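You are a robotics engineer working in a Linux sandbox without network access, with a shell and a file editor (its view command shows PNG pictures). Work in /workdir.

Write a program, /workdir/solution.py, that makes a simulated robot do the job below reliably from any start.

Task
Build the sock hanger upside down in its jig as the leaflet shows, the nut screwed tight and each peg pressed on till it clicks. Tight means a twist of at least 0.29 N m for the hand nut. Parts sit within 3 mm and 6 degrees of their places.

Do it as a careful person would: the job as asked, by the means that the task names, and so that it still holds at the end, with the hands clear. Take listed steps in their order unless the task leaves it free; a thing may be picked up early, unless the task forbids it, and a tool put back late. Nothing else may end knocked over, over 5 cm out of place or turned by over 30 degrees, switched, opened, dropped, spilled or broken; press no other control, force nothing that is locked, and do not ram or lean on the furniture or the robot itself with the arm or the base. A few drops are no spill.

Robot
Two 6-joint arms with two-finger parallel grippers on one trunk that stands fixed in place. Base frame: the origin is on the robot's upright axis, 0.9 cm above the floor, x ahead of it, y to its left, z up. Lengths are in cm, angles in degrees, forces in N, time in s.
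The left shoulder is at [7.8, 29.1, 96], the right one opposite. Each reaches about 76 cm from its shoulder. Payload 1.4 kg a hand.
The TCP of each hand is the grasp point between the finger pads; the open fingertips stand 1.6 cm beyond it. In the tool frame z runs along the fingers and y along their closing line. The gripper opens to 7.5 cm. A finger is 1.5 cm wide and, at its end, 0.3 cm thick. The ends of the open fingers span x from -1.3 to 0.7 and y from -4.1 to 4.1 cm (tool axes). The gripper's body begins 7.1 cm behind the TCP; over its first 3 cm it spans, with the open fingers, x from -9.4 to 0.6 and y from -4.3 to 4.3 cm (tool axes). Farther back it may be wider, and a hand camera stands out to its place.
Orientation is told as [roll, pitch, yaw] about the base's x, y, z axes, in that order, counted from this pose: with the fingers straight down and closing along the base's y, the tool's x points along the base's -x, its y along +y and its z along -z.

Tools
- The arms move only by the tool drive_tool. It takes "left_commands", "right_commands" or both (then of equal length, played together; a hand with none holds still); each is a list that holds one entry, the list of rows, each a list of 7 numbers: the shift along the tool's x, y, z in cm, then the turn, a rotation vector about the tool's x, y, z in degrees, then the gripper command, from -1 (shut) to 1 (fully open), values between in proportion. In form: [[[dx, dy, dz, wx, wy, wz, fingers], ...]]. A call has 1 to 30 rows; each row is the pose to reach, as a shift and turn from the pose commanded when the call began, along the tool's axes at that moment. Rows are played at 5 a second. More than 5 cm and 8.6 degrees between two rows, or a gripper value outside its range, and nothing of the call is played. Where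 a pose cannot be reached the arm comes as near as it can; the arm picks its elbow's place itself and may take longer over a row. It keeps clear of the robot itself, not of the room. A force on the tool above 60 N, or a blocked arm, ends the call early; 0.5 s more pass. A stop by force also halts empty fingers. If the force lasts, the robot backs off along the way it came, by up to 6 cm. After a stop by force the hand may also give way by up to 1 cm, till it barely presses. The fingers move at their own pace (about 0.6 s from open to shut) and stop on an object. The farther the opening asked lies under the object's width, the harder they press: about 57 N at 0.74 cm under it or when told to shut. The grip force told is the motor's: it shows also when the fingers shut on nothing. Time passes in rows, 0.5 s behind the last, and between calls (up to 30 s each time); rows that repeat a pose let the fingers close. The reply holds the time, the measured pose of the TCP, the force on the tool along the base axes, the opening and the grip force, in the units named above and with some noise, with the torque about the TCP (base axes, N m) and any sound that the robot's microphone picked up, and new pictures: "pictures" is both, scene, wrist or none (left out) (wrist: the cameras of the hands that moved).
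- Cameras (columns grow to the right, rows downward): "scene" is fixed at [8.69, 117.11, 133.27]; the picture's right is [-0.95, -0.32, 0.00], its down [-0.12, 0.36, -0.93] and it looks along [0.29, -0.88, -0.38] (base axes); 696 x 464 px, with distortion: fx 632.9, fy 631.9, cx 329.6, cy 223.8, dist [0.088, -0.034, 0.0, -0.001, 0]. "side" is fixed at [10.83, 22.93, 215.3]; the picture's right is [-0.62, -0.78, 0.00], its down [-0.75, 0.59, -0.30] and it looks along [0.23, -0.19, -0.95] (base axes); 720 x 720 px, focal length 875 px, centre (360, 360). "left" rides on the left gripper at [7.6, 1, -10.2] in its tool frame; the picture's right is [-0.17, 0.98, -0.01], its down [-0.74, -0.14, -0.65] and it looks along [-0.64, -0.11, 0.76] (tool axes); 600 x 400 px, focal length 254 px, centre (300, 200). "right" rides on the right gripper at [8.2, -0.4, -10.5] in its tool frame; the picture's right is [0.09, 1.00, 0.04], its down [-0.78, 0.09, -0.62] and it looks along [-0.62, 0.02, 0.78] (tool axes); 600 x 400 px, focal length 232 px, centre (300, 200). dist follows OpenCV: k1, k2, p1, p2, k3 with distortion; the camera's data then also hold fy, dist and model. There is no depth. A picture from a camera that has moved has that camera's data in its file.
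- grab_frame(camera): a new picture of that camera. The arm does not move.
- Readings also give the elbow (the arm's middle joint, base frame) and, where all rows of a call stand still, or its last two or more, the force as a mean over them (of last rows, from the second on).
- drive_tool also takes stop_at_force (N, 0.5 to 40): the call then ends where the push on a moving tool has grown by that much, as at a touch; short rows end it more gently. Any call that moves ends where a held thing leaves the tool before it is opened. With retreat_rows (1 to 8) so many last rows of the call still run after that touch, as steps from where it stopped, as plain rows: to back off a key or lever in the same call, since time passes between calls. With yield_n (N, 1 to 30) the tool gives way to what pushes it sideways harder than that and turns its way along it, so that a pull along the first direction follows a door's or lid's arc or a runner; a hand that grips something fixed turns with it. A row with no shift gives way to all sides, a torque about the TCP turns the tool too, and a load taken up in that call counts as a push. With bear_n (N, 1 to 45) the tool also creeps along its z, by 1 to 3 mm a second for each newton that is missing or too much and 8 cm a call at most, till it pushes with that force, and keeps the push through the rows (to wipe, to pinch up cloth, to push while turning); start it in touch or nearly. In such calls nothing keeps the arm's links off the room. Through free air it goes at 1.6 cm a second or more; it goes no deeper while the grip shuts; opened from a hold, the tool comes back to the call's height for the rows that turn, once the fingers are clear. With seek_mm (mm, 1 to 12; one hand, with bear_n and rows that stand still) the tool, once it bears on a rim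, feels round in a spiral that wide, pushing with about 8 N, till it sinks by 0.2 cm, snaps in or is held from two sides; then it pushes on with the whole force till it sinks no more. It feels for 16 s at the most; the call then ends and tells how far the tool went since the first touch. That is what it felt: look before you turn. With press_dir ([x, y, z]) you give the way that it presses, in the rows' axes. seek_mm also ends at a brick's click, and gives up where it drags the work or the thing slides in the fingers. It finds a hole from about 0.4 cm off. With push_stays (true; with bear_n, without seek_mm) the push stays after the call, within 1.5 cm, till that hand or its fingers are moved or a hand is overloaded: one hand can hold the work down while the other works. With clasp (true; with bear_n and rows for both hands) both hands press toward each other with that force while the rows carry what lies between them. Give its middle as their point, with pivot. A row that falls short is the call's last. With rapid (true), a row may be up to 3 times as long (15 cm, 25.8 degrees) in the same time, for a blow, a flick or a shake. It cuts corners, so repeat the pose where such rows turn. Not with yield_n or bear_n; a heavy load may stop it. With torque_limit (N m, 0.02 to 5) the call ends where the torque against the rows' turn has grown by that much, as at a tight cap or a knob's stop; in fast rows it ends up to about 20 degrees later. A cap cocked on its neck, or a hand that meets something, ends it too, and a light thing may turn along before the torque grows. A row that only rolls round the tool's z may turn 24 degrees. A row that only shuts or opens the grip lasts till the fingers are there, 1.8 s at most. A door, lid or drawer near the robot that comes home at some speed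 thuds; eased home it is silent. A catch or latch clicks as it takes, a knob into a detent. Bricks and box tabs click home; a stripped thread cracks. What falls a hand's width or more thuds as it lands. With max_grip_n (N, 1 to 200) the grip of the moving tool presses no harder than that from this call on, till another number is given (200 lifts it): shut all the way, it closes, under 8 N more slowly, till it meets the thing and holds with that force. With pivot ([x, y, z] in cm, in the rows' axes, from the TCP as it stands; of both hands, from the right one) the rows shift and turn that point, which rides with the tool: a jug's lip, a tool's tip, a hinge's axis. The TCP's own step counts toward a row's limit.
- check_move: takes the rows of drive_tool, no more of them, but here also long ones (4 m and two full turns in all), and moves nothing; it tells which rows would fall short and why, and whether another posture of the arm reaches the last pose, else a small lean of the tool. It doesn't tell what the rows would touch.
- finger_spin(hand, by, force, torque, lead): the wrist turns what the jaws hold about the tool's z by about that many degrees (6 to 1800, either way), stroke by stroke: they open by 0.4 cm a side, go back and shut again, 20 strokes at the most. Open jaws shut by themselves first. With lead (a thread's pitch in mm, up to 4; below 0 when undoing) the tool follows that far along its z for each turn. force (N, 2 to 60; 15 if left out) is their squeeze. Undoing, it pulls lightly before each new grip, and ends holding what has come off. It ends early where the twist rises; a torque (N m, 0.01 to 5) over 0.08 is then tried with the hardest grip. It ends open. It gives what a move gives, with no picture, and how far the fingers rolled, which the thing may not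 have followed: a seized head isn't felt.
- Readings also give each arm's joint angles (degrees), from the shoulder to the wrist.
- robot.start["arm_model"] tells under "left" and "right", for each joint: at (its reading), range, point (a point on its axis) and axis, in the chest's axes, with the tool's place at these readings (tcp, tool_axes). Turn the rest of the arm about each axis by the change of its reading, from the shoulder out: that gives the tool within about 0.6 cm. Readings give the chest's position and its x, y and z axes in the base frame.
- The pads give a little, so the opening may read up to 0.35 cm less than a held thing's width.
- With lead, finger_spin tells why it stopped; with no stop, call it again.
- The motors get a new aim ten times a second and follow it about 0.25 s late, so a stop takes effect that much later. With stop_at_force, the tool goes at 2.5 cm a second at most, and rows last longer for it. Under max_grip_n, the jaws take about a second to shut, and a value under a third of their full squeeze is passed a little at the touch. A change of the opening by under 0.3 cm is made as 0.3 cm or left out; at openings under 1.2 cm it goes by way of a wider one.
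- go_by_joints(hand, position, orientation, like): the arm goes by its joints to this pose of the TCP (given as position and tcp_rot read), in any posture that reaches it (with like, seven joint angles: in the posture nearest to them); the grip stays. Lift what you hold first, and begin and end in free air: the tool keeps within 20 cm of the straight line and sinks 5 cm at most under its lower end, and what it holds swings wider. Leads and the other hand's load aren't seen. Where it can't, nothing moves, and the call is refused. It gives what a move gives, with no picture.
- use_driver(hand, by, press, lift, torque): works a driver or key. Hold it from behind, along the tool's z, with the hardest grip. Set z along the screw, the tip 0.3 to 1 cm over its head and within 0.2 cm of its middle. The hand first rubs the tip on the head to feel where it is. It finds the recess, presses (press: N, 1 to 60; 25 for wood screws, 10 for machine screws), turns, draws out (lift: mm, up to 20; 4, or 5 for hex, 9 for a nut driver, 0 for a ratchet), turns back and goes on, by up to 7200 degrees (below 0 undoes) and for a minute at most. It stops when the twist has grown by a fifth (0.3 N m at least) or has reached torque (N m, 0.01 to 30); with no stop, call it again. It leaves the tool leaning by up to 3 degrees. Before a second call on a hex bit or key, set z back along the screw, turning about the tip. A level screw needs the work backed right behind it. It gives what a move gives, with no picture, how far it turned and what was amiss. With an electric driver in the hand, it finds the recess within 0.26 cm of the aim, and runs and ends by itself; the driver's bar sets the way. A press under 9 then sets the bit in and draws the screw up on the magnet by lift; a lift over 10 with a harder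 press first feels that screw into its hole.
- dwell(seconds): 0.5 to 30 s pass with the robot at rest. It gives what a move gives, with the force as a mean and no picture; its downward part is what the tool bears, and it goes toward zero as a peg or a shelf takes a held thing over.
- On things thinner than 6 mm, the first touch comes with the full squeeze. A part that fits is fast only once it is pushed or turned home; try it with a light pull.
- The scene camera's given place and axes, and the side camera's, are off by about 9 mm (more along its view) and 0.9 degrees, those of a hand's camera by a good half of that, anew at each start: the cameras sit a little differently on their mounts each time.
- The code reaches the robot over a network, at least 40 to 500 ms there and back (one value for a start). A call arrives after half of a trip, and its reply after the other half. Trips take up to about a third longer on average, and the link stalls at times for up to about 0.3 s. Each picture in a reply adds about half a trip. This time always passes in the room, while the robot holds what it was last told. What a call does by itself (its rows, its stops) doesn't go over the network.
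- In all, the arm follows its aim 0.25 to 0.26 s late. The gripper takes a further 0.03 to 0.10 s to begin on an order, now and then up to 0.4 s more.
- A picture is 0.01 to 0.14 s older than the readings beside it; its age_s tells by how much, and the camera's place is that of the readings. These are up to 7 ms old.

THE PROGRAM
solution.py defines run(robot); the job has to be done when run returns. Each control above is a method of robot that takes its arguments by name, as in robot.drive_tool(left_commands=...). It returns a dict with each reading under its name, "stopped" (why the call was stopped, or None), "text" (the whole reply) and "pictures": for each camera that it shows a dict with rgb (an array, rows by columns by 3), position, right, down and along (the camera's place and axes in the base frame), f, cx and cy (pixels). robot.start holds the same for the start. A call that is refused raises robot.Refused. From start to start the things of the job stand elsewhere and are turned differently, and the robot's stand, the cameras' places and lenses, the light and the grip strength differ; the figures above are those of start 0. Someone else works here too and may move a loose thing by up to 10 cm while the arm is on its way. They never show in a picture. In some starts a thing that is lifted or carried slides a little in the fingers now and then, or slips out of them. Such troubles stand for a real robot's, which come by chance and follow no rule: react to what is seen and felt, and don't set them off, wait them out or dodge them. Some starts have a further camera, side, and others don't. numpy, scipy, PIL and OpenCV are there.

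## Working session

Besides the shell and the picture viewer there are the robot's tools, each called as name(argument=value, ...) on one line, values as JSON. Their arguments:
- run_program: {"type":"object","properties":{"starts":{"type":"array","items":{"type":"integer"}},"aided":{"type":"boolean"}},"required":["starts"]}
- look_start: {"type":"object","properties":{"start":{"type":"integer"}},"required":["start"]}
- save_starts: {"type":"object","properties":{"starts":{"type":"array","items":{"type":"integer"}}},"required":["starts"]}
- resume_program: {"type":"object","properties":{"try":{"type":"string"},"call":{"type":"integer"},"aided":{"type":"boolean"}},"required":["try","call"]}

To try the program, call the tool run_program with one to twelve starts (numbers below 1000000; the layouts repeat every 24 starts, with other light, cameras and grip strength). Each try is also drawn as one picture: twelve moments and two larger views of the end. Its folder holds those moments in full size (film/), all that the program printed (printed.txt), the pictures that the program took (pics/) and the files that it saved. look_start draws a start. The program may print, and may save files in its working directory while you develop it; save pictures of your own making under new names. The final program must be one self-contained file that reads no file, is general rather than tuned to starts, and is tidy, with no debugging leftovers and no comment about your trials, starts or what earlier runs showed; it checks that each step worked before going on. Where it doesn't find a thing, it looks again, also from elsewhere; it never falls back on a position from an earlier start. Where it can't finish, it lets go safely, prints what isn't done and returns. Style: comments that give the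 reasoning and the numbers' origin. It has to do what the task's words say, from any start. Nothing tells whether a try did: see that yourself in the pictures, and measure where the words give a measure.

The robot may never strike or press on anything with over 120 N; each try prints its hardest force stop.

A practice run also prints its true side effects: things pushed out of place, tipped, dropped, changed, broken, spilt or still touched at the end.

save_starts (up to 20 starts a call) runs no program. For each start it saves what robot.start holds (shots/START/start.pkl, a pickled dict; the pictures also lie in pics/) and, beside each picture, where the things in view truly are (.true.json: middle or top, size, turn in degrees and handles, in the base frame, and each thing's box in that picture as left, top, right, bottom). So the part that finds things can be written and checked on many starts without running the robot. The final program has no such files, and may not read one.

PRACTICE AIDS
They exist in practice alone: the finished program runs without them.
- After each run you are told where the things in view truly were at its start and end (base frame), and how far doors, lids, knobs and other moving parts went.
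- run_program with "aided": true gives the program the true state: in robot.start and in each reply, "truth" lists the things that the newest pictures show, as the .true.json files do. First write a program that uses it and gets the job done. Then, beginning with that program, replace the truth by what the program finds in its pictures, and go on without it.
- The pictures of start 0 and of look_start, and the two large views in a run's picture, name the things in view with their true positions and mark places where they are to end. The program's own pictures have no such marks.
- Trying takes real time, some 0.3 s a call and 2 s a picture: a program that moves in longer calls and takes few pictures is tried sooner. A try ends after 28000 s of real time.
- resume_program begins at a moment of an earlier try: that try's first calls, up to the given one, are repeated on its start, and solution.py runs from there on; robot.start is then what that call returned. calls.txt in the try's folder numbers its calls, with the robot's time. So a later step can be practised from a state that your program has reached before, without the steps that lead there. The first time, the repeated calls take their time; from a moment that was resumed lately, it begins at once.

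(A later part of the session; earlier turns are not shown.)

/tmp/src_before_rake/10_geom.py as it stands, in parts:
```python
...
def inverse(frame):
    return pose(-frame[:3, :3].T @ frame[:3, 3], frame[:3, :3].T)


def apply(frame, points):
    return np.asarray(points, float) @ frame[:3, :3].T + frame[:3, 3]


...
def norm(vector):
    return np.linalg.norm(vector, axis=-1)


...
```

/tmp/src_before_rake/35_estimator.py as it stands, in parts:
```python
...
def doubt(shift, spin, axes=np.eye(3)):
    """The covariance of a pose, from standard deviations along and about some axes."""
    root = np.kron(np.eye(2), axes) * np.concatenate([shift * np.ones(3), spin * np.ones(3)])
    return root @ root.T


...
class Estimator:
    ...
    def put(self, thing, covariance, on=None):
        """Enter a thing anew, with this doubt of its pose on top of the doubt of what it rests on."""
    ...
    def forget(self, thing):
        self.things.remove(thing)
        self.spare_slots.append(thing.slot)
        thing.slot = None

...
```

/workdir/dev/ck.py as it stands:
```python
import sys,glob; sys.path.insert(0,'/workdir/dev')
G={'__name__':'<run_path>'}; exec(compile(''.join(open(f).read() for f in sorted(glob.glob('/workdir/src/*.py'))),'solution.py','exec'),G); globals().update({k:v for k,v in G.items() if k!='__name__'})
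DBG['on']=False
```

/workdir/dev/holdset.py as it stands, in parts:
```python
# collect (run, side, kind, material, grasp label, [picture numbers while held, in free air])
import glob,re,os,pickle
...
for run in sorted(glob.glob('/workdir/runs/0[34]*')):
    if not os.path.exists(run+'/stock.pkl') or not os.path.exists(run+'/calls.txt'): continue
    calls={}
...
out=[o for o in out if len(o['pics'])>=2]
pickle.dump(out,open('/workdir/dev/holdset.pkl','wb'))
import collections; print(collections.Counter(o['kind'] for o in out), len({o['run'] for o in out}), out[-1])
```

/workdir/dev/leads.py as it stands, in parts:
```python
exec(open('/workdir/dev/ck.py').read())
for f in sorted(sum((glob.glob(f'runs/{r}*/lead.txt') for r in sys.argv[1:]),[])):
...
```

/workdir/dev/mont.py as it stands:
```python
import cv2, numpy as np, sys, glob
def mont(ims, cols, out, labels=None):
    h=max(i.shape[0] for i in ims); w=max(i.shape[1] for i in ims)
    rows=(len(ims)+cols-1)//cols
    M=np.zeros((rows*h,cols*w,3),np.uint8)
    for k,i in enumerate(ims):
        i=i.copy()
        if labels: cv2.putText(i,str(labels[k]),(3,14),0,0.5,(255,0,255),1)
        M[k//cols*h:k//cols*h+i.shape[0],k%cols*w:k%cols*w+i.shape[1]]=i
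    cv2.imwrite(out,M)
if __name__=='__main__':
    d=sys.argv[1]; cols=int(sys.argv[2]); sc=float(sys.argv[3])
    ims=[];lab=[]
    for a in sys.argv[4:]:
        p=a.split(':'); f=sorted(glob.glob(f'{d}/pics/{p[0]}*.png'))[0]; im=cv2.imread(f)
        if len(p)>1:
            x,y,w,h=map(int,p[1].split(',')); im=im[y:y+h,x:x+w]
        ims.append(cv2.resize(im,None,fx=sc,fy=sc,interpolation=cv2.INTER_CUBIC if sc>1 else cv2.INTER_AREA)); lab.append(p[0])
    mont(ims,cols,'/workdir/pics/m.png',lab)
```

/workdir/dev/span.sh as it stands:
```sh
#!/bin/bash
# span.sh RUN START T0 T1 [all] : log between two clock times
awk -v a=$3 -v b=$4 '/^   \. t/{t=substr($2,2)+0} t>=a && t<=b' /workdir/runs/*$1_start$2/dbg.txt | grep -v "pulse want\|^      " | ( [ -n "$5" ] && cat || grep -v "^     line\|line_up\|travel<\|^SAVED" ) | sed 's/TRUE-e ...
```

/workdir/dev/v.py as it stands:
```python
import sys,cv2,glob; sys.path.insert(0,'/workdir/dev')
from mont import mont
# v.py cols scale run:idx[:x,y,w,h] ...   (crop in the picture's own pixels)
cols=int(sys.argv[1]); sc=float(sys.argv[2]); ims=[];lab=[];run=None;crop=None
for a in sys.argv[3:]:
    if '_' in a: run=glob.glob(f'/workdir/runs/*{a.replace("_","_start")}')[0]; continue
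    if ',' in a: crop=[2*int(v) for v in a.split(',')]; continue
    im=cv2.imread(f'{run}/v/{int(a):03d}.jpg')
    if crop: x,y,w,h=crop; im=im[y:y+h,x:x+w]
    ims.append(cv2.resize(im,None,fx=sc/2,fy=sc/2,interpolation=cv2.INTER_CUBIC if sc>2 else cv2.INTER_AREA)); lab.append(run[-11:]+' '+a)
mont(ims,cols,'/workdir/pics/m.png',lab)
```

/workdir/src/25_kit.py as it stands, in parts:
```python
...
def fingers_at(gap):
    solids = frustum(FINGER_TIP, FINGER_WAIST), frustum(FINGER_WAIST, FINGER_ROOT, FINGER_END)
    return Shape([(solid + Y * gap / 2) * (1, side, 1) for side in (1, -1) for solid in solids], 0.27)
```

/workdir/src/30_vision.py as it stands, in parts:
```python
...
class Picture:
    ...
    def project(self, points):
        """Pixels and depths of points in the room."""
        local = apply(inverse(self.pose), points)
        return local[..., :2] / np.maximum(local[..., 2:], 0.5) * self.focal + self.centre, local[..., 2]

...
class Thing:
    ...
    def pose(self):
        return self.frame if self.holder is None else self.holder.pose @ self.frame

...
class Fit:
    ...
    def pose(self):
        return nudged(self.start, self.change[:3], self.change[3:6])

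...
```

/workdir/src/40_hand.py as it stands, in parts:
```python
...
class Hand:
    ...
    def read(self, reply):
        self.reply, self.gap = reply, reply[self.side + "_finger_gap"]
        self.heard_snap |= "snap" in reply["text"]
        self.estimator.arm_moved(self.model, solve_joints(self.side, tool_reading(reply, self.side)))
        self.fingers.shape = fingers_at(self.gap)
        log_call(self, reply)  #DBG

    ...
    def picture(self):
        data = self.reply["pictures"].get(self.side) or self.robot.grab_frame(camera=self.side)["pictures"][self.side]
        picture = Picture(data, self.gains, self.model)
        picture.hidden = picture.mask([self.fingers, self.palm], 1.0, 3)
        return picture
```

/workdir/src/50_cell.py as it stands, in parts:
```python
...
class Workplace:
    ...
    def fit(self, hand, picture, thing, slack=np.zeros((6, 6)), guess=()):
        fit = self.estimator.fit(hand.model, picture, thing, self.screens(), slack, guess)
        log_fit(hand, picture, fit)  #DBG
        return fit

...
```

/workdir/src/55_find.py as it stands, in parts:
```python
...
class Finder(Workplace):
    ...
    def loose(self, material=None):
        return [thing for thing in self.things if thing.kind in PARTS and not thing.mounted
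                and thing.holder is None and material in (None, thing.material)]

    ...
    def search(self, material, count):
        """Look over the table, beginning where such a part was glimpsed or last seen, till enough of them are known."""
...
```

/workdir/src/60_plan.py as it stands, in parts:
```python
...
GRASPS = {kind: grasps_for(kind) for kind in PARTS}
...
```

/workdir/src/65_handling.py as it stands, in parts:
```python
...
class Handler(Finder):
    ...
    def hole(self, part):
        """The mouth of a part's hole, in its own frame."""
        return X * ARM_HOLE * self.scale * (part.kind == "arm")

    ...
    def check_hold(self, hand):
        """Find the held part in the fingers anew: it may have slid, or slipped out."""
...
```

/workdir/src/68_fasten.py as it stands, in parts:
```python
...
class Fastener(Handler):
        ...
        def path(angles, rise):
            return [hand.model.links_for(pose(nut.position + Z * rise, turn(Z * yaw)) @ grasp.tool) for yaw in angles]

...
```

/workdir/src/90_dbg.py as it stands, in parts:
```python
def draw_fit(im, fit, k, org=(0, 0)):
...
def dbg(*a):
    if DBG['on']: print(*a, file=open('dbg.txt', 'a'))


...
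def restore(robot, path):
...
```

```bash
cd /workdir && cat > dev/t_hold.py <<'EOF'
exec(open('/workdir/dev/ck.py').read())
import json,pickle
legs=pickle.load(open('dev/holdset.pkl','rb')); kind=sys.argv[1]
def load(leg,n,hand):
    p=f"{leg['run']}/pics/{n:03d}_{leg['side']}"; d=json.load(open(p+'.json')); d['rgb']=cv2.imread(p+'.png')[...,::-1]
    hand.reply=dict(hand.reply,pictures={hand.side:d})
def metrics(f):
    if not hasattr(f,'dbg') or f.support==0: return (0,0,0,0)
    pixels, normals, misses, left, found, trust, hits=f.dbg
    spans=f.spans*f.border; v=np.linalg.eigh(normals.T@(normals*spans[:,None]))[1][:,0]
    w=f.spans*(normals@v)**2; q=found*np.exp(-(left/0.8)**2)
    return f.support,f.merit,w@q/w.sum(),(w@hits+1)/(w.sum()+2)
rows=[]
for k,leg in enumerate(legs):
    if leg['kind']!=kind: continue
    try: W,=restore(None,leg['run']+'/stock.pkl')
    except Exception as e: continue
    hand=W.hands[leg['side']=='right']; part=W.loose(leg['material'])
    g=[g for g in GRASPS[kind] if g.label==leg['label']]
    if not part or not g: continue
    part=part[0]; g=g[0]; part.kind=kind
    for t in list(W.things):
        if t is not part: W.estimator.forget(t)
    hand.gap=g.width*W.scale-0.05 if kind!='peg' or g.width>3 else 1.1; hand.fingers.shape=fingers_at(hand.gap)
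    part.frame,part.holder,hand.held=inverse(g.tool),hand.model,part
    W.estimator.put(part,doubt((0.15,0.07,0.15),(2,4,2)))
    load(leg,leg['pics'][0],hand)
    try: W.check_hold(hand)
    except Setback: print('odd',k,leg['run'][-11:],leg['label']); continue
    load(leg,leg['pics'][1],hand); pic=hand.picture()
    end=W.hole(part); p0=pic.project(apply(part.pose,end))[0]
    along=part.pose[:3,0 if kind=='arm' else 2]
    slides=[((s,0.02,s),(0.5,2+10*s,0.5)) for s in (0.05,0.3,0.8)]
    fits=[W.fit(hand,pic,part,doubt(*s,hand.model.pose[:3,:3])) for s in slides]
    f0=part.frame
    for s in (-0.7,-0.35,0.35,0.7):
        part.frame=f0@pose((X if kind=='arm' else Z)*s); fits.append(W.fit(hand,pic,part,doubt(*slides[0],hand.model.pose[:3,:3])))
    rows.append((k,leg['run'][-11:],leg['pics'][1],leg['label'],np.array([(norm(pic.project(apply(f.pose,end))[0]-p0),*metrics(f)) for f in fits])))
pickle.dump(rows,open(f'dev/hold_{kind}.pkl','wb'))
EOF
(python dev/t_hold.py arm & python dev/t_hold.py peg; wait) 2>&1 | tail -20
cat > dev/t_hold2.py <<'EOF'
import pickle,numpy as np,sys
np.set_printoptions(precision=2,suppress=True,linewidth=200)
for kind in ('arm','peg'):
    rows=pickle.load(open(f'dev/hold_{kind}.pkl','rb')); print(kind,len(rows))
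    for name,w in dict(merit=(0,1,0,0),ms=(1,1,0,0),mw=(0,1,1,0),w=(0,0,1,0),msw=(.5,1,1,0)).items():
        marg=[]
        for k,run,n,label,m in rows:
            s=m[:,1:]@w; ok=m[:,0]<2.5
            if ok.any() and (~ok).any(): marg.append((round(s[ok].max()-s[~ok].max(),2),k))
        marg.sort(); print(' ',name,len(marg),'median',marg[len(marg)//2][0],[(float(a),b) for a,b in marg[:9]])
    print('  none ok',[r[0] for r in rows if (r[4][:,0]>2.5).all()])
EOF
python dev/t_hold2.py
```

```text
odd 332 046_start51 (2.85, -0.47, 180, 44)
odd 338 046_start52 (2.85, -0.47, 0, 44)
odd 342 048_start30 (2.665, -0.32, 90, -20)
odd 345 048_start30 (2.85, -0.47, 0, 34)
odd 347 048_start30 (2.85, -0.47, 0, -24)
odd 348 048_start30 (2.85, -0.47, 0, -12)
odd 357 048_start39 (2.85, -0.47, 180, 44)
odd 359 048_start39 (2.85, -0.47, 0, -32)
odd 361 048_start39 (2.85, -0.47, 180, 34)
odd 362 048_start39 (2.85, -0.47, 0, -24)
odd 365 048_start53 (2.85, -0.47, 0, -12)
odd 368 048_start54 (2.665, -0.32, 90, -20)
odd 370 048_start54 (2.85, -0.47, 0, 44)
odd 374 048_start54 (3.7, -0.42, 0, 0)
odd 375 048_start54 (2.85, -0.47, 0, -12)
odd 379 048_start55 (2.85, -0.47, 180, 34)
odd 388 048_start56 (2.85, -0.47, 0, -12)
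odd 399 048_start57 (2.85, -0.47, 180, 44)
odd 406 048_start58 (2.665, -0.32, -90, 20)
odd 412 048_start58 (2.85, -0.47, 0, 0)
arm 47
  merit 38 median -0.01 [(-0.77, 86), (-0.66, 32), (-0.66, 46), (-0.62, 150), (-0.51, 198), (-0.48, 326), (-0.4, 10), (-0.38, 353), (-0.12, 13)]
  ms 38 median -0.05 [(-1.65, 86), (-1.47, 46), (-1.39, 32), (-1.11, 326), (-1.03, 198), (-0.91, 150), (-0.8, 10), (-0.77, 353), (-0.72, 13)]
  mw 38 median -0.03 [(-1.52, 86), (-1.25, 46), (-1.0, 198), (-0.88, 32), (-0.84, 353), (-0.7, 150), (-0.66, 13), (-0.63, 10), (-0.62, 326)]
  w 38 median 0.0 [(-0.75, 86), (-0.59, 46), (-0.54, 13), (-0.5, 198), (-0.45, 353), (-0.41, 10), (-0.33, 351), (-0.27, 26), (-0.23, 32)]
  msw 38 median -0.04 [(-1.96, 86), (-1.65, 46), (-1.26, 198), (-1.25, 32), (-1.03, 353), (-0.97, 13), (-0.94, 326), (-0.84, 150), (-0.83, 10)]
  none ok [14, 99, 116, 155, 308, 392]
peg 67
  merit 59 median 0.02 [(-0.29, 339), (-0.19, 82), (-0.16, 81), (-0.16, 344), (-0.14, 0), (-0.14, 204), (-0.11, 311), (-0.1, 270), (-0.09, 281)]
  ms 59 median 0.07 [(-0.8, 339), (-0.44, 344), (-0.43, 246), (-0.37, 82), (-0.29, 84), (-0.29, 281), (-0.27, 204), (-0.26, 0), (-0.24, 403)]
  mw 59 median 0.09 [(-0.39, 81), (-0.39, 82), (-0.38, 339), (-0.36, 281), (-0.32, 204), (-0.3, 311), (-0.28, 0), (-0.28, 344), (-0.27, 84)]
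  w 59 median 0.04 [(-0.23, 81), (-0.23, 84), (-0.23, 204), (-0.2, 82), (-0.19, 311), (-0.18, 281), (-0.17, 327), (-0.15, 309), (-0.14, 0)]
  msw 59 median 0.1 [(-0.63, 339), (-0.48, 82), (-0.46, 281), (-0.43, 344), (-0.41, 81), (-0.39, 84), (-0.37, 204), (-0.36, 311), (-0.34, 0)]
  none ok [94]
```

```bash
cd /workdir && python - <<'EOF'
import pickle
L=pickle.load(open('dev/holdset.pkl','rb'))
for o in L:
    if '048_start57' in o['run']: print(o['kind'],o['side'],o['label'],o['pics'])
EOF
ls runs/048_start57/pics | grep png | sort -n | sed -n '30,50p' | tr '\n' ' '; dev/span.sh 048 57 193 222 | grep "^ \." | cut -c1-50; awk '$2>193 && $2<222' runs/048_start57/calls.txt | tr '\n' ';'
```

```text
arm left (-2.4, 0.22, 0, 0) [82, 85, 87, 90]
arm left (-2.4, 0.22, 0, 24) [196, 197, 202, 203]
arm left (-2.4, 0.22, 0, 24) [328, 331, 333, 334]
arm left (-2.4, 0.22, 0, 12) [357, 358]
disc left (0, 0.2, 0, 34) [370, 372, 375, 378, 379]
disc left (0, 0.2, 0, 24) [402, 403, 404]
disc left (0, 0.2, 0, 12) [431, 432, 433, 434]
disc left (0, 0.2, 0, -12) [458, 459, 460]
disc left (0, 0.2, 0, 0) [508, 510]
peg right (2.85, -0.47, 180, 44) [836, 838, 840, 842]
peg right (2.85, -0.47, 180, 34) [915, 919]
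peg right (2.85, -0.47, 180, 44) [1081, 1083]
peg right (2.85, -0.47, 180, 34) [1155, 1159]
peg right (2.85, -0.47, 180, 24) [1237, 1239]
077_right.png 082_left.png 085_left.png 087_left.png 090_left.png 093_left.png 097_left.png 102_left.png 104_left.png 108_left.png 111_left.png 112_left.png 119_left.png 126_left.png 140_left.png 142_left.png 149_left.png 151_left.png 156_left.png 163_left.png 164_left.png  . t193.6 l move<let_go [40.79 54.95 78.91] lag [-
 . t208.8 l move<settle [29.29 31.43 77. ] lag [-0
 . t210.9 l move<pick [29.6 31.5 75.5] lag [0.1 1.
 . t212.1 l pulse<settle<pick [29.55 31.37 75.45] 
 . t213.6 l grip<shut<pick [29.55 31.38 75.46] lag
 . t215.3 l move<pick [29.68 31.33 78.93] lag [0.1
74 193.6 s drive_tool;75 201.5 s drive_tool;76 205.1 s drive_tool;77 207.0 s drive_tool;78 208.8 s drive_tool;79 209.1 s grab_frame;80 210.9 s drive_tool;81 212.1 s drive_tool;82 213.6 s drive_tool;83 215.3 s drive_tool;84 220.4 s drive_tool;
```

```bash
cd /workdir && cat > dev/holdset.py <<'EOF'
import glob,re,os,pickle,cv2,numpy as np
out=[]
def small(p):
    a=cv2.resize(cv2.imread(p,0),(150,100),interpolation=cv2.INTER_AREA).astype('f4').ravel(); a-=a.mean(); return a/np.linalg.norm(a)
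for run in sorted(glob.glob('/workdir/runs/0[34]*')):
    if not os.path.exists(run+'/stock.pkl') or not os.path.exists(run+'/v') or not os.path.exists(run+'/teal1.0.pkl') and not os.path.exists(run+'/teal1.pkl'): continue
    leg=None; legs=[]
    for l in open(run+'/dbg.txt'):
        m=re.match(r'PICK (\w+) (\w+) (\w+) (\(.*?\)) ',l)
        if m: leg=dict(run=run,kind=m[1],material=m[2],side=m[3],label=eval(m[4]),v=[],shut=False); legs.append(leg); continue
        if l.startswith('SETBACK'): leg=None
        m=re.match(r'   \. t([\d.]+) (\w) (\S+)',l)
        if m and leg:
            if 'shut' in m[3]: leg['shut']=True
            if 'let_go' in m[3] or 'land<' in m[3]: leg=None; continue
        m=re.match(r'      v(\d+) ',l)
        if m and leg and leg['shut'] and int(m[1]) not in leg['v']: leg['v'].append(int(m[1]))
    legs=[o for o in legs if len(o['v'])>=2]
    names=glob.glob(run+'/pics/*_left.png')+glob.glob(run+'/pics/*_right.png')
    if not names or not legs: continue
    A=np.array([small(n) for n in names])
    for o in legs:
        try: o['pics']=[names[(A@small(f'{run}/v/{v:03d}.jpg')).argmax()][:-4] for v in o['v'][:2]]; out.append(o)
        except Exception: pass
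pickle.dump(out,open('/workdir/dev/holdset.pkl','wb'))
import collections; print(collections.Counter(o['kind'] for o in out), len({o['run'] for o in out}), out[-1])
EOF
python dev/holdset.py; sed -i "s|p=f\"{leg\['run'\]}/pics/{n:03d}_{leg\['side'\]}\"|p=n|" dev/t_hold.py; (python dev/t_hold.py arm & python dev/t_hold.py peg; wait) 2>&1 | tail -20; python dev/t_hold2.py
```

```text
Counter({'peg': 616, 'arm': 293, 'nut': 64, 'disc': 55}) 49 {'run': '/workdir/runs/048_start58', 'kind': 'peg', 'material': 'red', 'side': 'right', 'label': (2.85, -0.47, 0, 0), 'v': [444, 445, 447, 448], 'shut': True, 'pics': ['/workdir/runs/048_start58/pics/996_right', '/workdir/runs/048_start58/pics/999_right']}
odd 990 048_start57 (-2.4, 0.22, 0, 24)
odd 314 042_start12 (2.85, -0.47, 180, 24)
odd 345 042_start15 (2.85, -0.47, 180, 12)
odd 636 045_start39 (2.85, -0.47, 180, 24)
odd 660 045_start41 (2.85, -0.47, 180, 34)
odd 713 046_start39 (2.85, -0.47, 180, 24)
odd 720 046_start39 (2.85, -0.47, 180, 34)
odd 727 046_start42 (2.85, -0.47, 0, 24)
arm 292
  merit 196 median 0.15 [(-0.37, 50), (-0.28, 773), (-0.17, 256), (-0.06, 645), (-0.05, 57), (-0.03, 608), (-0.02, 745), (-0.01, 131), (0.0, 113)]
  ms 196 median 0.51 [(-0.7, 256), (-0.62, 50), (-0.62, 773), (-0.47, 986), (-0.34, 57), (-0.33, 645), (-0.27, 480), (-0.2, 278), (-0.15, 481)]
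  mw 196 median 0.64 [(-0.84, 256), (-0.62, 773), (-0.56, 50), (-0.29, 57), (-0.2, 745), (-0.16, 645), (-0.06, 72), (-0.03, 608), (-0.0, 420)]
  w 196 median 0.47 [(-0.67, 256), (-0.34, 773), (-0.24, 57), (-0.19, 50), (-0.17, 745), (-0.1, 645), (-0.07, 72), (-0.0, 420), (-0.0, 608)]
  msw 196 median 0.8 [(-1.11, 256), (-0.79, 773), (-0.68, 50), (-0.44, 57), (-0.29, 645), (-0.2, 745), (-0.08, 986), (-0.06, 72), (-0.02, 608)]
  none ok [46, 47, 112, 292, 293, 625, 627, 723]
peg 609
  merit 426 median 0.25 [(-0.19, 347), (-0.1, 147), (-0.1, 741), (-0.09, 824), (-0.09, 980), (-0.08, 715), (-0.04, 100), (-0.04, 949), (-0.03, 841)]
  ms 426 median 0.6 [(-0.3, 347), (-0.28, 147), (-0.2, 980), (-0.19, 449), (-0.18, 100), (-0.14, 824), (-0.05, 841), (-0.04, 354), (-0.04, 596)]
  mw 426 median 0.57 [(-0.39, 347), (-0.26, 980), (-0.25, 66), (-0.24, 741), (-0.22, 824), (-0.21, 147), (-0.19, 715), (-0.14, 674), (-0.1, 354)]
  w 426 median 0.3 [(-0.29, 36), (-0.23, 66), (-0.23, 265), (-0.2, 347), (-0.19, 779), (-0.17, 674), (-0.17, 980), (-0.16, 786), (-0.14, 694)]
  msw 426 median 0.75 [(-0.44, 347), (-0.31, 980), (-0.3, 147), (-0.26, 66), (-0.24, 824), (-0.21, 741), (-0.16, 715), (-0.13, 674), (-0.11, 100)]
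  none ok [207, 802]
```

```bash
cd /workdir && python - <<'EOF'
s=open('dev/t_hold.py').read()
s=s.replace("    if leg['kind']!=kind: continue","    if leg['kind']!=kind or SHOW and k not in SHOW: continue").replace("rows=[]\n","rows=[]; SHOW=[int(a) for a in sys.argv[2:]]; ims=[]; lab=[]\n")
s=s.replace("pickle.dump(rows,open(f'dev/hold_{kind}.pkl','wb'))","""    if SHOW:
        m=rows[-1][4]; sc=m[:,1:]@(.5,1,1,0); ok=m[:,0]<2.5
        for i in (np.argmax(sc-9*~ok),np.argmax(sc-9*ok)):
            f=fits[i]; c=p0 if kind=='arm' else pic.project(apply(f.pose,Z*2))[0]; r=30 if kind=='arm' else 55; kk=300/(2*r); org=c-r+.5
            M=np.array([[kk,0,(.5-org[0])*kk-.5],[0,kk,(.5-org[1])*kk-.5]]); im=cv2.warpAffine(np.clip(pic.rgb[...,::-1],0,255).astype(np.uint8),M,(300,300),flags=cv2.INTER_CUBIC); draw_fit(im,f,kk,org); ims.append(im); lab.append('%d #%d %s'%(k,i,m[i,1:4]))
if SHOW:
    from mont import mont; mont(ims,6,'pics/m.png',lab)
else: pickle.dump(rows,open(f'dev/hold_{kind}.pkl','wb'))""")
open('dev/t_hold.py','w').write(s)
EOF
python dev/t_hold.py arm 256 773 50 57 745 645 72 608 986 480 278 481
```

```text
(no output)
```

View /workdir/pics/m.png

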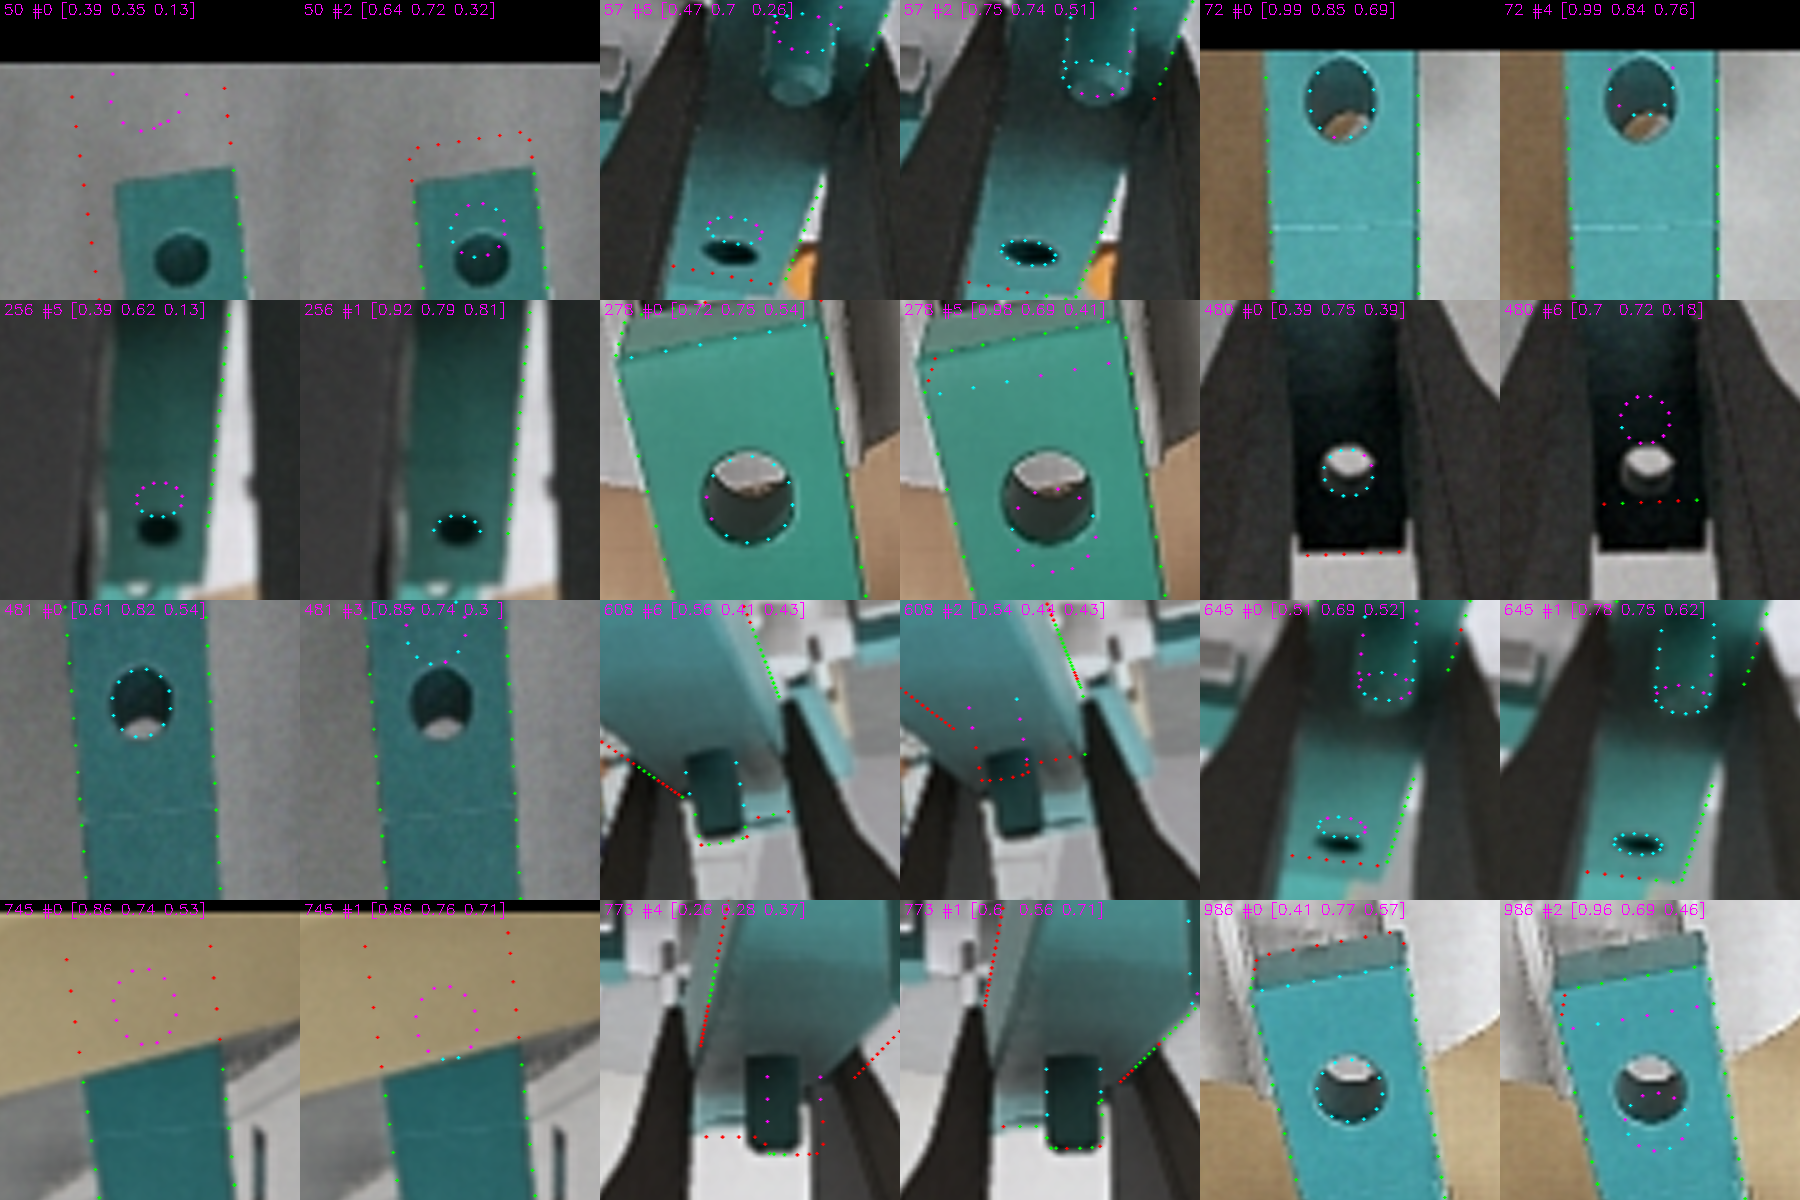

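```bash
cd /workdir && sed -i 's/sc=m\[:,1:\]@(.5,1,1,0)/sc=m[:,1:]@(0,1,1,0)/' dev/t_hold.py && python dev/t_hold.py peg 347 980 66 741 824 147 715 674 354
```

```text
(no output)
```

View /workdir/pics/m.png

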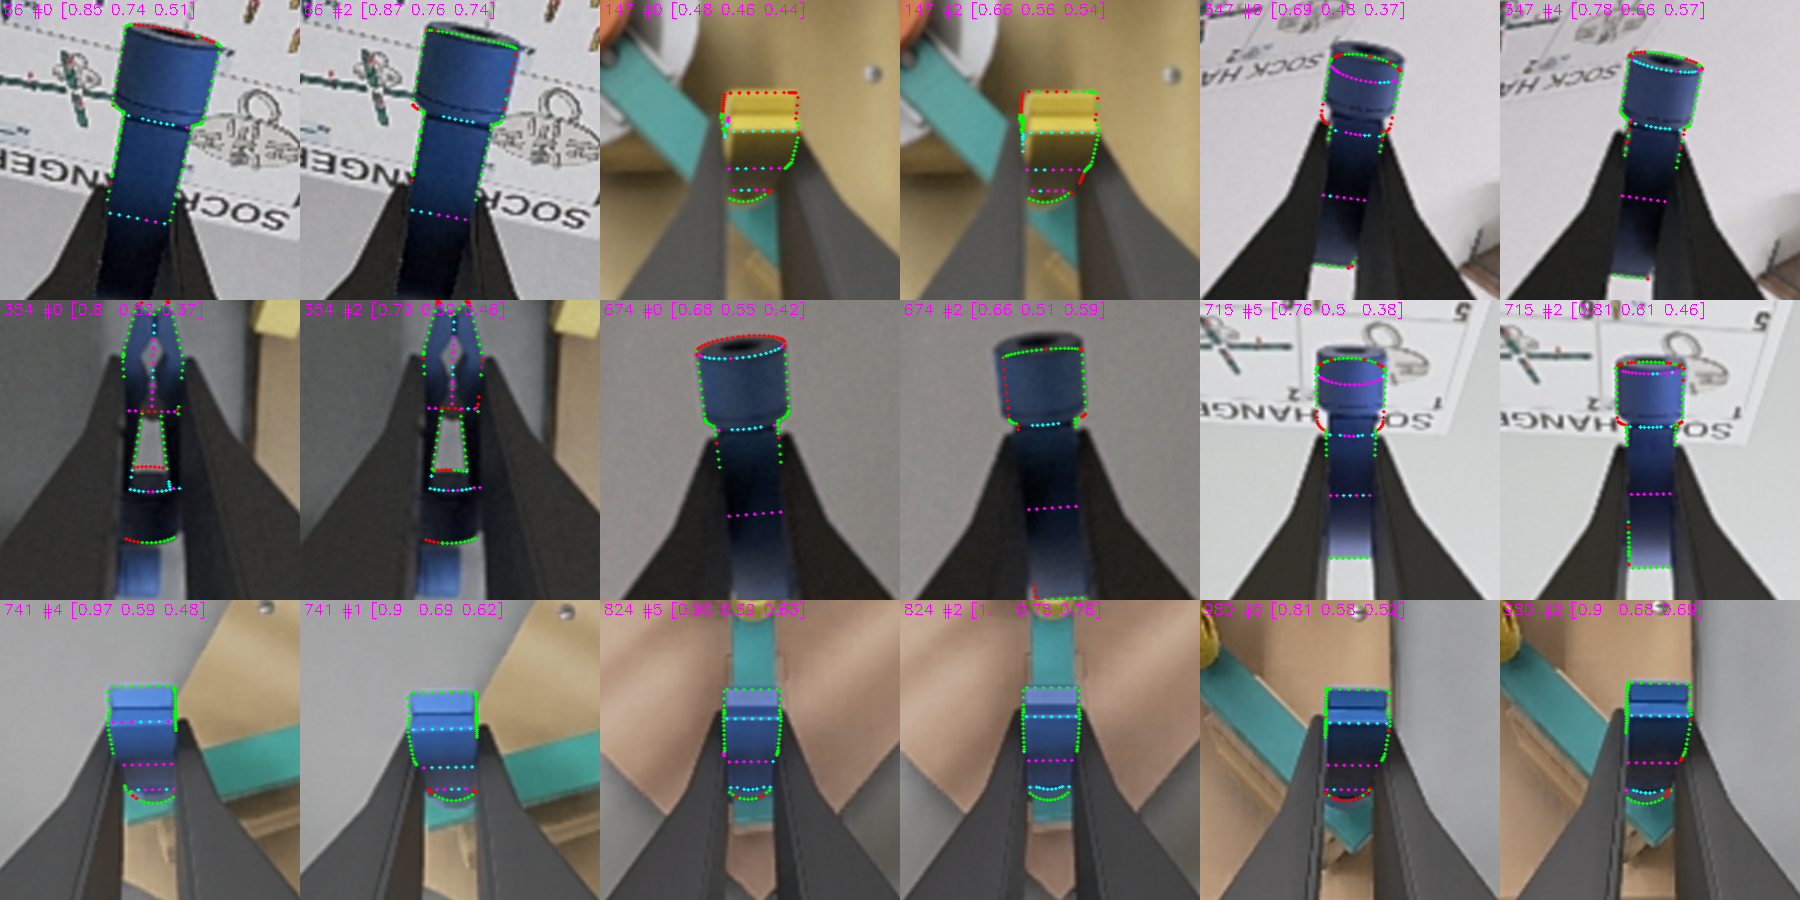

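```bash
cd /workdir && python - <<'EOF'
import glob,re,numpy as np
np.set_printoptions(precision=2,suppress=True)
vec=lambda s:np.array(s.split(),float)
for run in sorted(glob.glob('runs/04[2-9]*')):
    try: L=open(run+'/dbg.txt').read().split('\n')
    except: continue
    lows=[]
    for i,l in enumerate(L):
        if l.startswith('   . '): last=l
        if l.startswith('  lower'): lows.append(l)
        elif l.startswith(('  CONFIRM','SETBACK')):
            if len(lows)>=3: print('LOWER',run[5:],[re.search(r'\[(.*?)\]',x)[1].split()[2] for x in lows],l[:60])
            lows=[]
n=0
for run in sorted(glob.glob('runs/04[2-9]*')):
    try: L=open(run+'/dbg.txt').read().split('\n')
    except: continue
    prev=''
    for i,l in enumerate(L):
        if l.startswith('   . '): last=l
        if l.startswith(('  land','  unpressed','  pressed','  sink')): prev=l
        if l.startswith('  pull'):
            v=re.findall(r'\[([-\d. ]*?)\]',l)
            if len(v)<3: continue
            m,tp,tb=map(vec,v[:3]); lag=vec(re.search(r'lag \[(.*?)\]',last)[1]); n+=1
            if np.hypot(*m[:2])<1.0 or np.linalg.norm(tp-tb)>0.45:
                print(run[5:],last.split()[1],prev.split()[0],vec(re.search(r'\[(.*?)\]',prev)[1]),'pull %.2f z %.2f'%(np.hypot(*m[:2]),m[2]),'true~ %.2f z %.2f'%(np.hypot(*(m+tp-tb)[:2]),(m+tp-tb)[2]),'lag',lag[0],'tilt',re.findall(r'tilt (\d+)',l))
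            prev=l
print(n)
EOF
```

```text
LOWER 044_start25 ['0.77', '0.77', '0.09']   CONFIRM 0.86/0.86 0.70/0.71 shift 0.26 TRUE-est [ 0.79 -0.
LOWER 044_start30 ['0.69', '0.67', '0.57', '0.5']   CONFIRM 0.89/0.87 0.76/0.68 shift 0.25 TRUE-est [0.13 0.66
LOWER 045_start39 ['0.57', '0.66', '0.74', '0.8']   CONFIRM 0.97/0.99 0.83/0.78 shift 0.66 TRUE-est [-0.47 -0.
LOWER 048_start57 ['0.69', '0.7', '0.73', '0.49']   CONFIRM 0.00/0.00 0.00/0.00 shift 0.00 TRUE-est [ 9.52 -6.
LOWER 048_start57 ['1.24', '1.23', '1.19', '1.18'] SETBACK the disc does not go down
LOWER 048_start57 ['1.35', '1.31', '1.3', '1.3'] SETBACK the disc does not go down
LOWER 048_start57 ['1.47', '1.47', '1.45', '1.45'] SETBACK the disc does not go down
LOWER 048_start57 ['1.52', '1.48', '1.47', '1.43'] SETBACK the disc does not go down
LOWER 048_start57 ['1.32', '1.02', '0.98', '0.93'] SETBACK the disc does not go down
042_start18 t1410.2 land [ 0.24 -0.31  0.99] pull 1.00 z 1.55 true~ 0.74 z 1.58 lag 0.4 tilt ['2', '0']
042_start18 t1828.2 unpressed [ 0.2  -0.15  0.65] pull 1.07 z 1.34 true~ 0.80 z 1.70 lag 0.5 tilt ['7', '0']
042_start18 t1948.8 land [ 0.08 -0.04  1.14] pull 0.48 z 1.18 true~ 0.40 z 0.96 lag 1.3 tilt ['5', '0']
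042_start18 t2831.4 land [ 0.13 -0.13  1.05] pull 0.74 z 1.79 true~ 0.59 z 1.33 lag 1.6 tilt ['5', '0']
044_start25 t1347.0 land [0.16 0.04 0.96] pull 0.20 z 0.99 true~ 0.15 z 0.94 lag 0.6 tilt ['1', '0']
044_start25 t1348.2 pull [0.17 0.1  0.99] pull 0.24 z 1.08 true~ 0.12 z 1.03 lag 0.9 tilt ['2', '0']
044_start25 t1711.8 land [0.42 0.12 0.98] pull 0.50 z 0.67 true~ 0.17 z 0.60 lag 1.1 tilt ['1', '0']
044_start30 t2121.8 land [0.13 0.18 1.22] pull 1.09 z 1.40 true~ 0.69 z 1.09 lag 1.0 tilt ['9', '0']
044_start32 t1601.7 unpressed [-0.05  0.19  0.94] pull 0.30 z 0.96 true~ 0.22 z 1.03 lag 1.2 tilt ['2', '0']
044_start32 t1603.0 pull [-0.07  0.29  0.96] pull 0.93 z 0.99 true~ 0.80 z 1.02 lag 1.1 tilt ['2', '0']
046_start39 t1318.8 unpressed [-0.48  0.2   0.26] pull 1.07 z 1.37 true~ 1.06 z 1.09 lag -0.7 tilt ['2', '0']
046_start39 t1344.7 land [ 0.23 -0.42  1.3 ] pull 1.41 z 2.14 true~ 1.77 z 1.88 lag 0.1 tilt ['2', '0']
046_start39 t1357.7 land [ 0.27 -0.33  1.29] pull 1.77 z 2.68 true~ 2.11 z 2.38 lag 0.1 tilt ['2', '0']
046_start39 t1812.8 unpressed [-0.19  0.17  0.48] pull 1.72 z 1.12 true~ 2.65 z -0.21 lag -0.1 tilt ['97', '0']
046_start39 t1841.8 unpressed [-0.08  0.12  0.6 ] pull 1.86 z 1.23 true~ 2.85 z -0.22 lag 0.1 tilt ['95', '0']
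046_start39 t1871.8 unpressed [-0.06  0.18  0.61] pull 1.86 z 1.25 true~ 2.67 z -0.22 lag 0.2 tilt ['97', '0']
046_start39 t1901.7 unpressed [0.06 0.03 0.61] pull 1.69 z 1.28 true~ 2.47 z -0.20 lag -0.2 tilt ['96', '0']
046_start39 t1934.0 unpressed [0.08 0.2  0.67] pull 1.59 z 1.23 true~ 2.46 z -0.21 lag -0.1 tilt ['96', '0']
046_start39 t1964.0 unpressed [ 0.4  -0.16  0.64] pull 1.65 z 1.19 true~ 2.57 z -0.30 lag -0.0 tilt ['95', '0']
046_start39 t1968.2 pull [ 0.11 -1.65  1.19] pull 0.98 z 2.70 true~ 1.59 z 1.30 lag 0.5 tilt ['94', '0']
046_start42 t1519.4 land [0.38 0.08 1.22] pull 0.53 z 1.32 true~ 0.33 z 0.98 lag 0.9 tilt ['3', '0']
046_start42 t1520.9 pull [0.   0.53 1.32] pull 1.94 z 1.36 true~ 1.32 z 0.98 lag 0.9 tilt ['3', '0']
046_start50 t1144.9 unpressed [-0.01  0.08  0.86] pull 0.07 z 0.87 true~ 0.10 z 0.67 lag -1.9 tilt ['1', '0']
046_start50 t1145.9 pull [0.01 0.07 0.87] pull 0.07 z 0.86 true~ 0.10 z 0.68 lag -2.3 tilt ['1', '0']
046_start52 t1161.1 unpressed [ 0.07 -0.11  0.59] pull 0.15 z 0.59 true~ 0.01 z 0.53 lag 1.6 tilt ['1', '1']
048_start30 t1225.3 land [ 0.32 -0.06  0.85] pull 0.29 z 0.62 true~ 0.08 z 0.52 lag 1.0 tilt ['2', '0']
048_start30 t1382.5 unpressed [0.16 0.06 0.98] pull 0.95 z 1.02 true~ 0.73 z 0.96 lag 0.7 tilt ['3', '0']
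048_start39 t1686.8 pull [0.29 1.42 1.83] pull 0.30 z 2.31 true~ 0.55 z 2.20 lag -0.1 tilt ['9', '0']
048_start54 t2018.9 unpressed [0.37 0.08 1.02] pull 0.96 z 1.50 true~ 0.91 z 1.43 lag 0.6 tilt ['3', '0']
048_start54 t2054.3 unpressed [-0.05 -0.04  0.35] pull 0.50 z 0.88 true~ 0.13 z 0.43 lag 1.3 tilt ['1', '2']
048_start54 t2056.2 pull [-0.28  0.41  0.88] pull 0.76 z 0.43 true~ 0.19 z 0.32 lag 1.6 tilt ['1', '1']
048_start54 t2081.7 land [-0.34 -0.35  0.2 ] pull 1.27 z 0.33 true~ 0.46 z 0.13 lag 0.9 tilt ['1', '4']
048_start54 t2109.1 land [-0.5  -0.89 -0.08] pull 0.94 z 2.45 true~ 0.34 z 0.85 lag 0.5 tilt ['2', '6']
048_start56 t1398.0 unpressed [ 0.01 -0.04  0.38] pull 0.53 z 0.95 true~ 0.37 z 0.98 lag 1.2 tilt ['1', '0']
048_start56 t1659.0 land [0.21 0.   1.29] pull 1.30 z 1.37 true~ 1.06 z 0.98 lag 0.5 tilt ['4', '0']
048_start57 t1725.8 land [-0.39  0.04 -0.79] pull 1.57 z -0.54 true~ 10.16 z 6.45 lag 0.5 tilt ['2', '104']
048_start57 t1739.3 land [-0.43 -0.01 -1.22] pull 1.78 z -0.78 true~ 10.34 z 6.14 lag 0.3 tilt ['3', '104']
048_start57 t1753.0 land [-0.45 -0.19 -1.2 ] pull 1.80 z -0.80 true~ 10.34 z 6.14 lag 0.3 tilt ['2', '104']
048_start57 t1775.2 land [-0.39 -0.07 -0.99] pull 1.80 z -0.54 true~ 10.38 z 6.34 lag 0.3 tilt ['2', '104']
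048_start57 t1780.6 pull [-1.37  1.16 -0.54] pull 3.36 z 3.15 true~ 11.96 z 10.04 lag 0.3 tilt ['2', '104']
048_start57 t1836.2 land [-0.38 -0.03 -1.52] pull 1.62 z -0.79 true~ 11.13 z -0.66 lag 0.4 tilt ['3', '0']
048_start57 t1853.7 land [-0.3  -0.   -1.17] pull 1.77 z -0.31 true~ 11.01 z -0.15 lag 0.3 tilt ['3', '0']
048_start57 t1866.5 land [-0.45 -0.19 -1.35] pull 1.76 z -0.95 true~ 11.24 z -0.76 lag 0.3 tilt ['3', '0']
048_start57 t1891.2 land [-0.4   0.03 -1.3 ] pull 1.69 z -0.56 true~ 11.03 z -0.36 lag 0.4 tilt ['3', '0']
048_start57 t1903.7 land [-0.33 -0.13 -1.37] pull 1.48 z -0.71 true~ 11.27 z -0.56 lag 0.4 tilt ['2', '0']
048_start57 t1908.9 pull [-1.11  0.98 -0.71] pull 2.93 z 3.21 true~ 10.09 z 3.45 lag 0.4 tilt ['2', '0']
048_start57 t1956.4 land [-0.29 -0.17 -1.37] pull 1.63 z -0.69 true~ 11.20 z -0.76 lag 0.3 tilt ['1', '0']
048_start57 t1971.5 land [-0.38  0.06 -0.87] pull 1.96 z -0.26 true~ 10.84 z -0.26 lag 0.0 tilt ['2', '0']
048_start57 t1993.1 land [-0.23 -0.12 -0.97] pull 1.70 z -0.37 true~ 11.09 z -0.45 lag 0.3 tilt ['4', '0']
048_start57 t2007.1 land [-0.2   0.03 -0.73] pull 1.49 z -0.21 true~ 11.28 z -0.26 lag 0.5 tilt ['1', '0']
048_start57 t2019.5 land [-0.06 -0.12 -0.96] pull 1.53 z 0.24 true~ 11.16 z 0.15 lag 0.4 tilt ['2', '0']
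048_start57 t2031.7 land [-0.19 -0.24 -1.28] pull 1.41 z -0.86 true~ 11.49 z -0.96 lag 0.4 tilt ['2', '0']
048_start57 t2037.4 pull [-1.1   0.89 -0.86] pull 3.29 z 3.15 true~ 9.81 z 2.94 lag 0.1 tilt ['2', '0']
048_start57 t2089.3 land [-0.43 -0.13 -1.12] pull 1.60 z -0.44 true~ 11.33 z -0.65 lag 0.5 tilt ['2', '0']
048_start57 t2103.1 land [-0.25 -0.3  -0.78] pull 1.33 z 0.16 true~ 11.50 z -0.16 lag 0.5 tilt ['1', '0']
048_start57 t2116.6 land [-0.41 -0.07 -0.89] pull 1.94 z -0.67 true~ 11.10 z -0.95 lag 0.2 tilt ['3', '0']
048_start57 t2128.8 land [-0.36 -0.22 -0.99] pull 1.43 z -0.63 true~ 11.52 z -0.96 lag 0.5 tilt ['1', '0']
048_start57 t2156.0 land [-0.49 -0.53 -0.75] pull 1.91 z 3.14 true~ 11.39 z 2.84 lag 0.1 tilt ['2', '0']
048_start57 t2207.5 land [-0.39 -0.28 -1.28] pull 1.86 z -0.76 true~ 11.19 z -0.86 lag 0.2 tilt ['1', '0']
048_start57 t2218.6 land [-0.2  -0.19 -1.17] pull 1.65 z -0.53 true~ 11.18 z -0.46 lag 0.2 tilt ['1', '0']
048_start57 t2230.8 land [-0.12 -0.24 -1.37] pull 1.57 z -1.09 true~ 11.30 z -1.06 lag 0.2 tilt ['0', '0']
048_start57 t2243.0 land [-0.16 -0.15 -0.96] pull 1.52 z -0.46 true~ 11.26 z -0.45 lag 0.4 tilt ['2', '0']
048_start57 t2257.8 land [-0.3  -0.06 -1.  ] pull 1.90 z -0.13 true~ 10.92 z -0.15 lag 0.2 tilt ['2', '0']
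048_start57 t2272.8 land [-0.31  0.03 -0.87] pull 1.96 z -0.15 true~ 10.81 z -0.16 lag 0.1 tilt ['2', '0']
048_start57 t2278.1 pull [-1.35  1.42 -0.15] pull 3.34 z 3.05 true~ 9.76 z 3.04 lag 0.5 tilt ['3', '0']
048_start57 t2332.0 land [-0.24 -0.11 -1.08] pull 1.94 z -0.47 true~ 10.87 z -0.55 lag 0.1 tilt ['1', '0']
048_start57 t2346.8 land [-0.1  -0.24 -1.51] pull 1.41 z -1.43 true~ 11.43 z -1.45 lag 0.3 tilt ['2', '0']
048_start57 t2360.6 land [-0.09 -0.18 -1.22] pull 1.53 z -0.25 true~ 11.16 z -0.26 lag 0.4 tilt ['3', '0']
048_start57 t2379.2 land [-0.18 -0.22 -1.37] pull 1.26 z -0.72 true~ 11.48 z -0.75 lag 0.6 tilt ['2', '0']
048_start57 t2393.3 land [-0.27 -0.06 -1.03] pull 1.75 z -0.50 true~ 11.01 z -0.46 lag 0.3 tilt ['4', '0']
048_start57 t2406.9 land [-0.26 -0.06 -0.86] pull 1.72 z -0.13 true~ 11.00 z -0.16 lag 0.3 tilt ['4', '0']
048_start57 t2412.0 pull [-1.2   1.23 -0.13] pull 3.43 z 2.45 true~ 9.74 z 2.45 lag 0.2 tilt ['4', '0']
048_start58 t1020.0 unpressed [ 0.15 -0.04  0.23] pull 0.17 z 0.26 true~ 0.09 z 0.14 lag -1.3 tilt ['1', '0']
149
```

```bash
cd /workdir && awk '/^   \. t/{t=substr($2,2)+0} t>=2049 && t<=2110' runs/048_start54/dbg.txt | grep "arm teal\|hub white\|^  [a-z]" | sed 's/  */ /g; s/TRUE.*//' | awk '/^ v/{printf "%s %s %s/%s/%s; ", $1,$2,$5,$7,$11; next} {print}' | cut -c1-220
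```

```text
v467 hub 0.63/96/1.0; v467 arm 0.98/77/0.6; v467 arm 0.99/158/1.3; v467 arm 0.84/124/0.9;  unpressed [-0.05 -0.04 0.35] 
v468 hub 0.09/94/0.2; v468 arm 0.63/90/2.5; v468 arm 0.02/136/0.1; v468 arm 0.03/146/0.1;  pull [-0.28 0.41 0.88] 
v469 hub 0.21/79/2.0; v469 arm 0.73/75/2.3; v469 arm 0.99/184/5.7; v469 arm 0.40/144/2.7;  pull [-0.55 0.52 0.43] 
v470 hub 0.21/91/2.0; v470 arm 0.74/138/3.1; v470 arm 0.00/137/0.0; v470 arm 0.07/128/0.2;  hover [-0.41 0.17 1.49] 
v471 hub 0.18/87/0.3; v471 arm 0.74/86/0.5; v471 arm 0.00/137/0.0; v471 arm 0.09/125/1.7;  hover [-0.28 0.14 1.43] 
v472 hub 0.14/94/0.4; v472 arm 0.80/67/1.1; v472 arm 0.00/133/0.0; v472 arm 0.31/126/1.2;  land [-0.34 -0.35 0.2 ] want [-0.06 -0.07 1.02] 
v473 hub 0.34/91/0.7; v473 arm 0.93/84/2.1; v473 arm 0.43/154/0.9; v473 arm 0.40/98/4.0; v474 hub 0.23/81/0.8; v474 arm 0.34/106/0.9; v474 arm 0.41/199/7.3; v474 arm 0.35/143/1.0;  pull [-0.95 0.84 0.33] 
v475 hub 0.22/87/1.3; v475 arm 0.12/131/1.7; v475 arm 0.45/185/4.8; v475 arm 0.16/129/1.2;  hover [-0.38 0.13 1.23] 
v476 hub 0.20/88/1.0; v476 arm 0.03/128/0.5; v476 arm 0.90/193/4.2; v476 arm 0.00/130/0.5;  hover [-0.23 0.07 1.53] 
v477 hub 0.11/97/1.2; v477 arm 0.68/79/0.9; v477 arm 0.00/178/0.0; v477 arm 0.30/122/0.8;  land [-0.29 -0.64 0.08] want [-0.06 -0.07 1.02] 
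v478 hub 0.24/86/0.5; v478 arm 0.46/128/4.6; v478 arm 0.97/187/3.7; v478 arm 0.05/129/0.5;  hover [-0.15 -0.23 1.2 ] 
v479 hub 0.22/90/0.6; v479 arm 0.52/83/2.1; v479 arm 0.00/177/0.0; v479 arm 0.35/110/2.2;  land [-0.5 -0.89 -0.08] want [-0.06 -0.07 1.02] 
v480 hub 0.18/66/0.5; v480 arm 0.38/101/1.9; v480 arm 0.05/212/3.4; v480 arm 0.02/134/0.8;  pull [-0.91 0.24 2.45] 
```

```bash
cd /workdir && python dev/v.py 3 1.0 048_54 464 465 466 467 469 471
```

```text
(no output)
```

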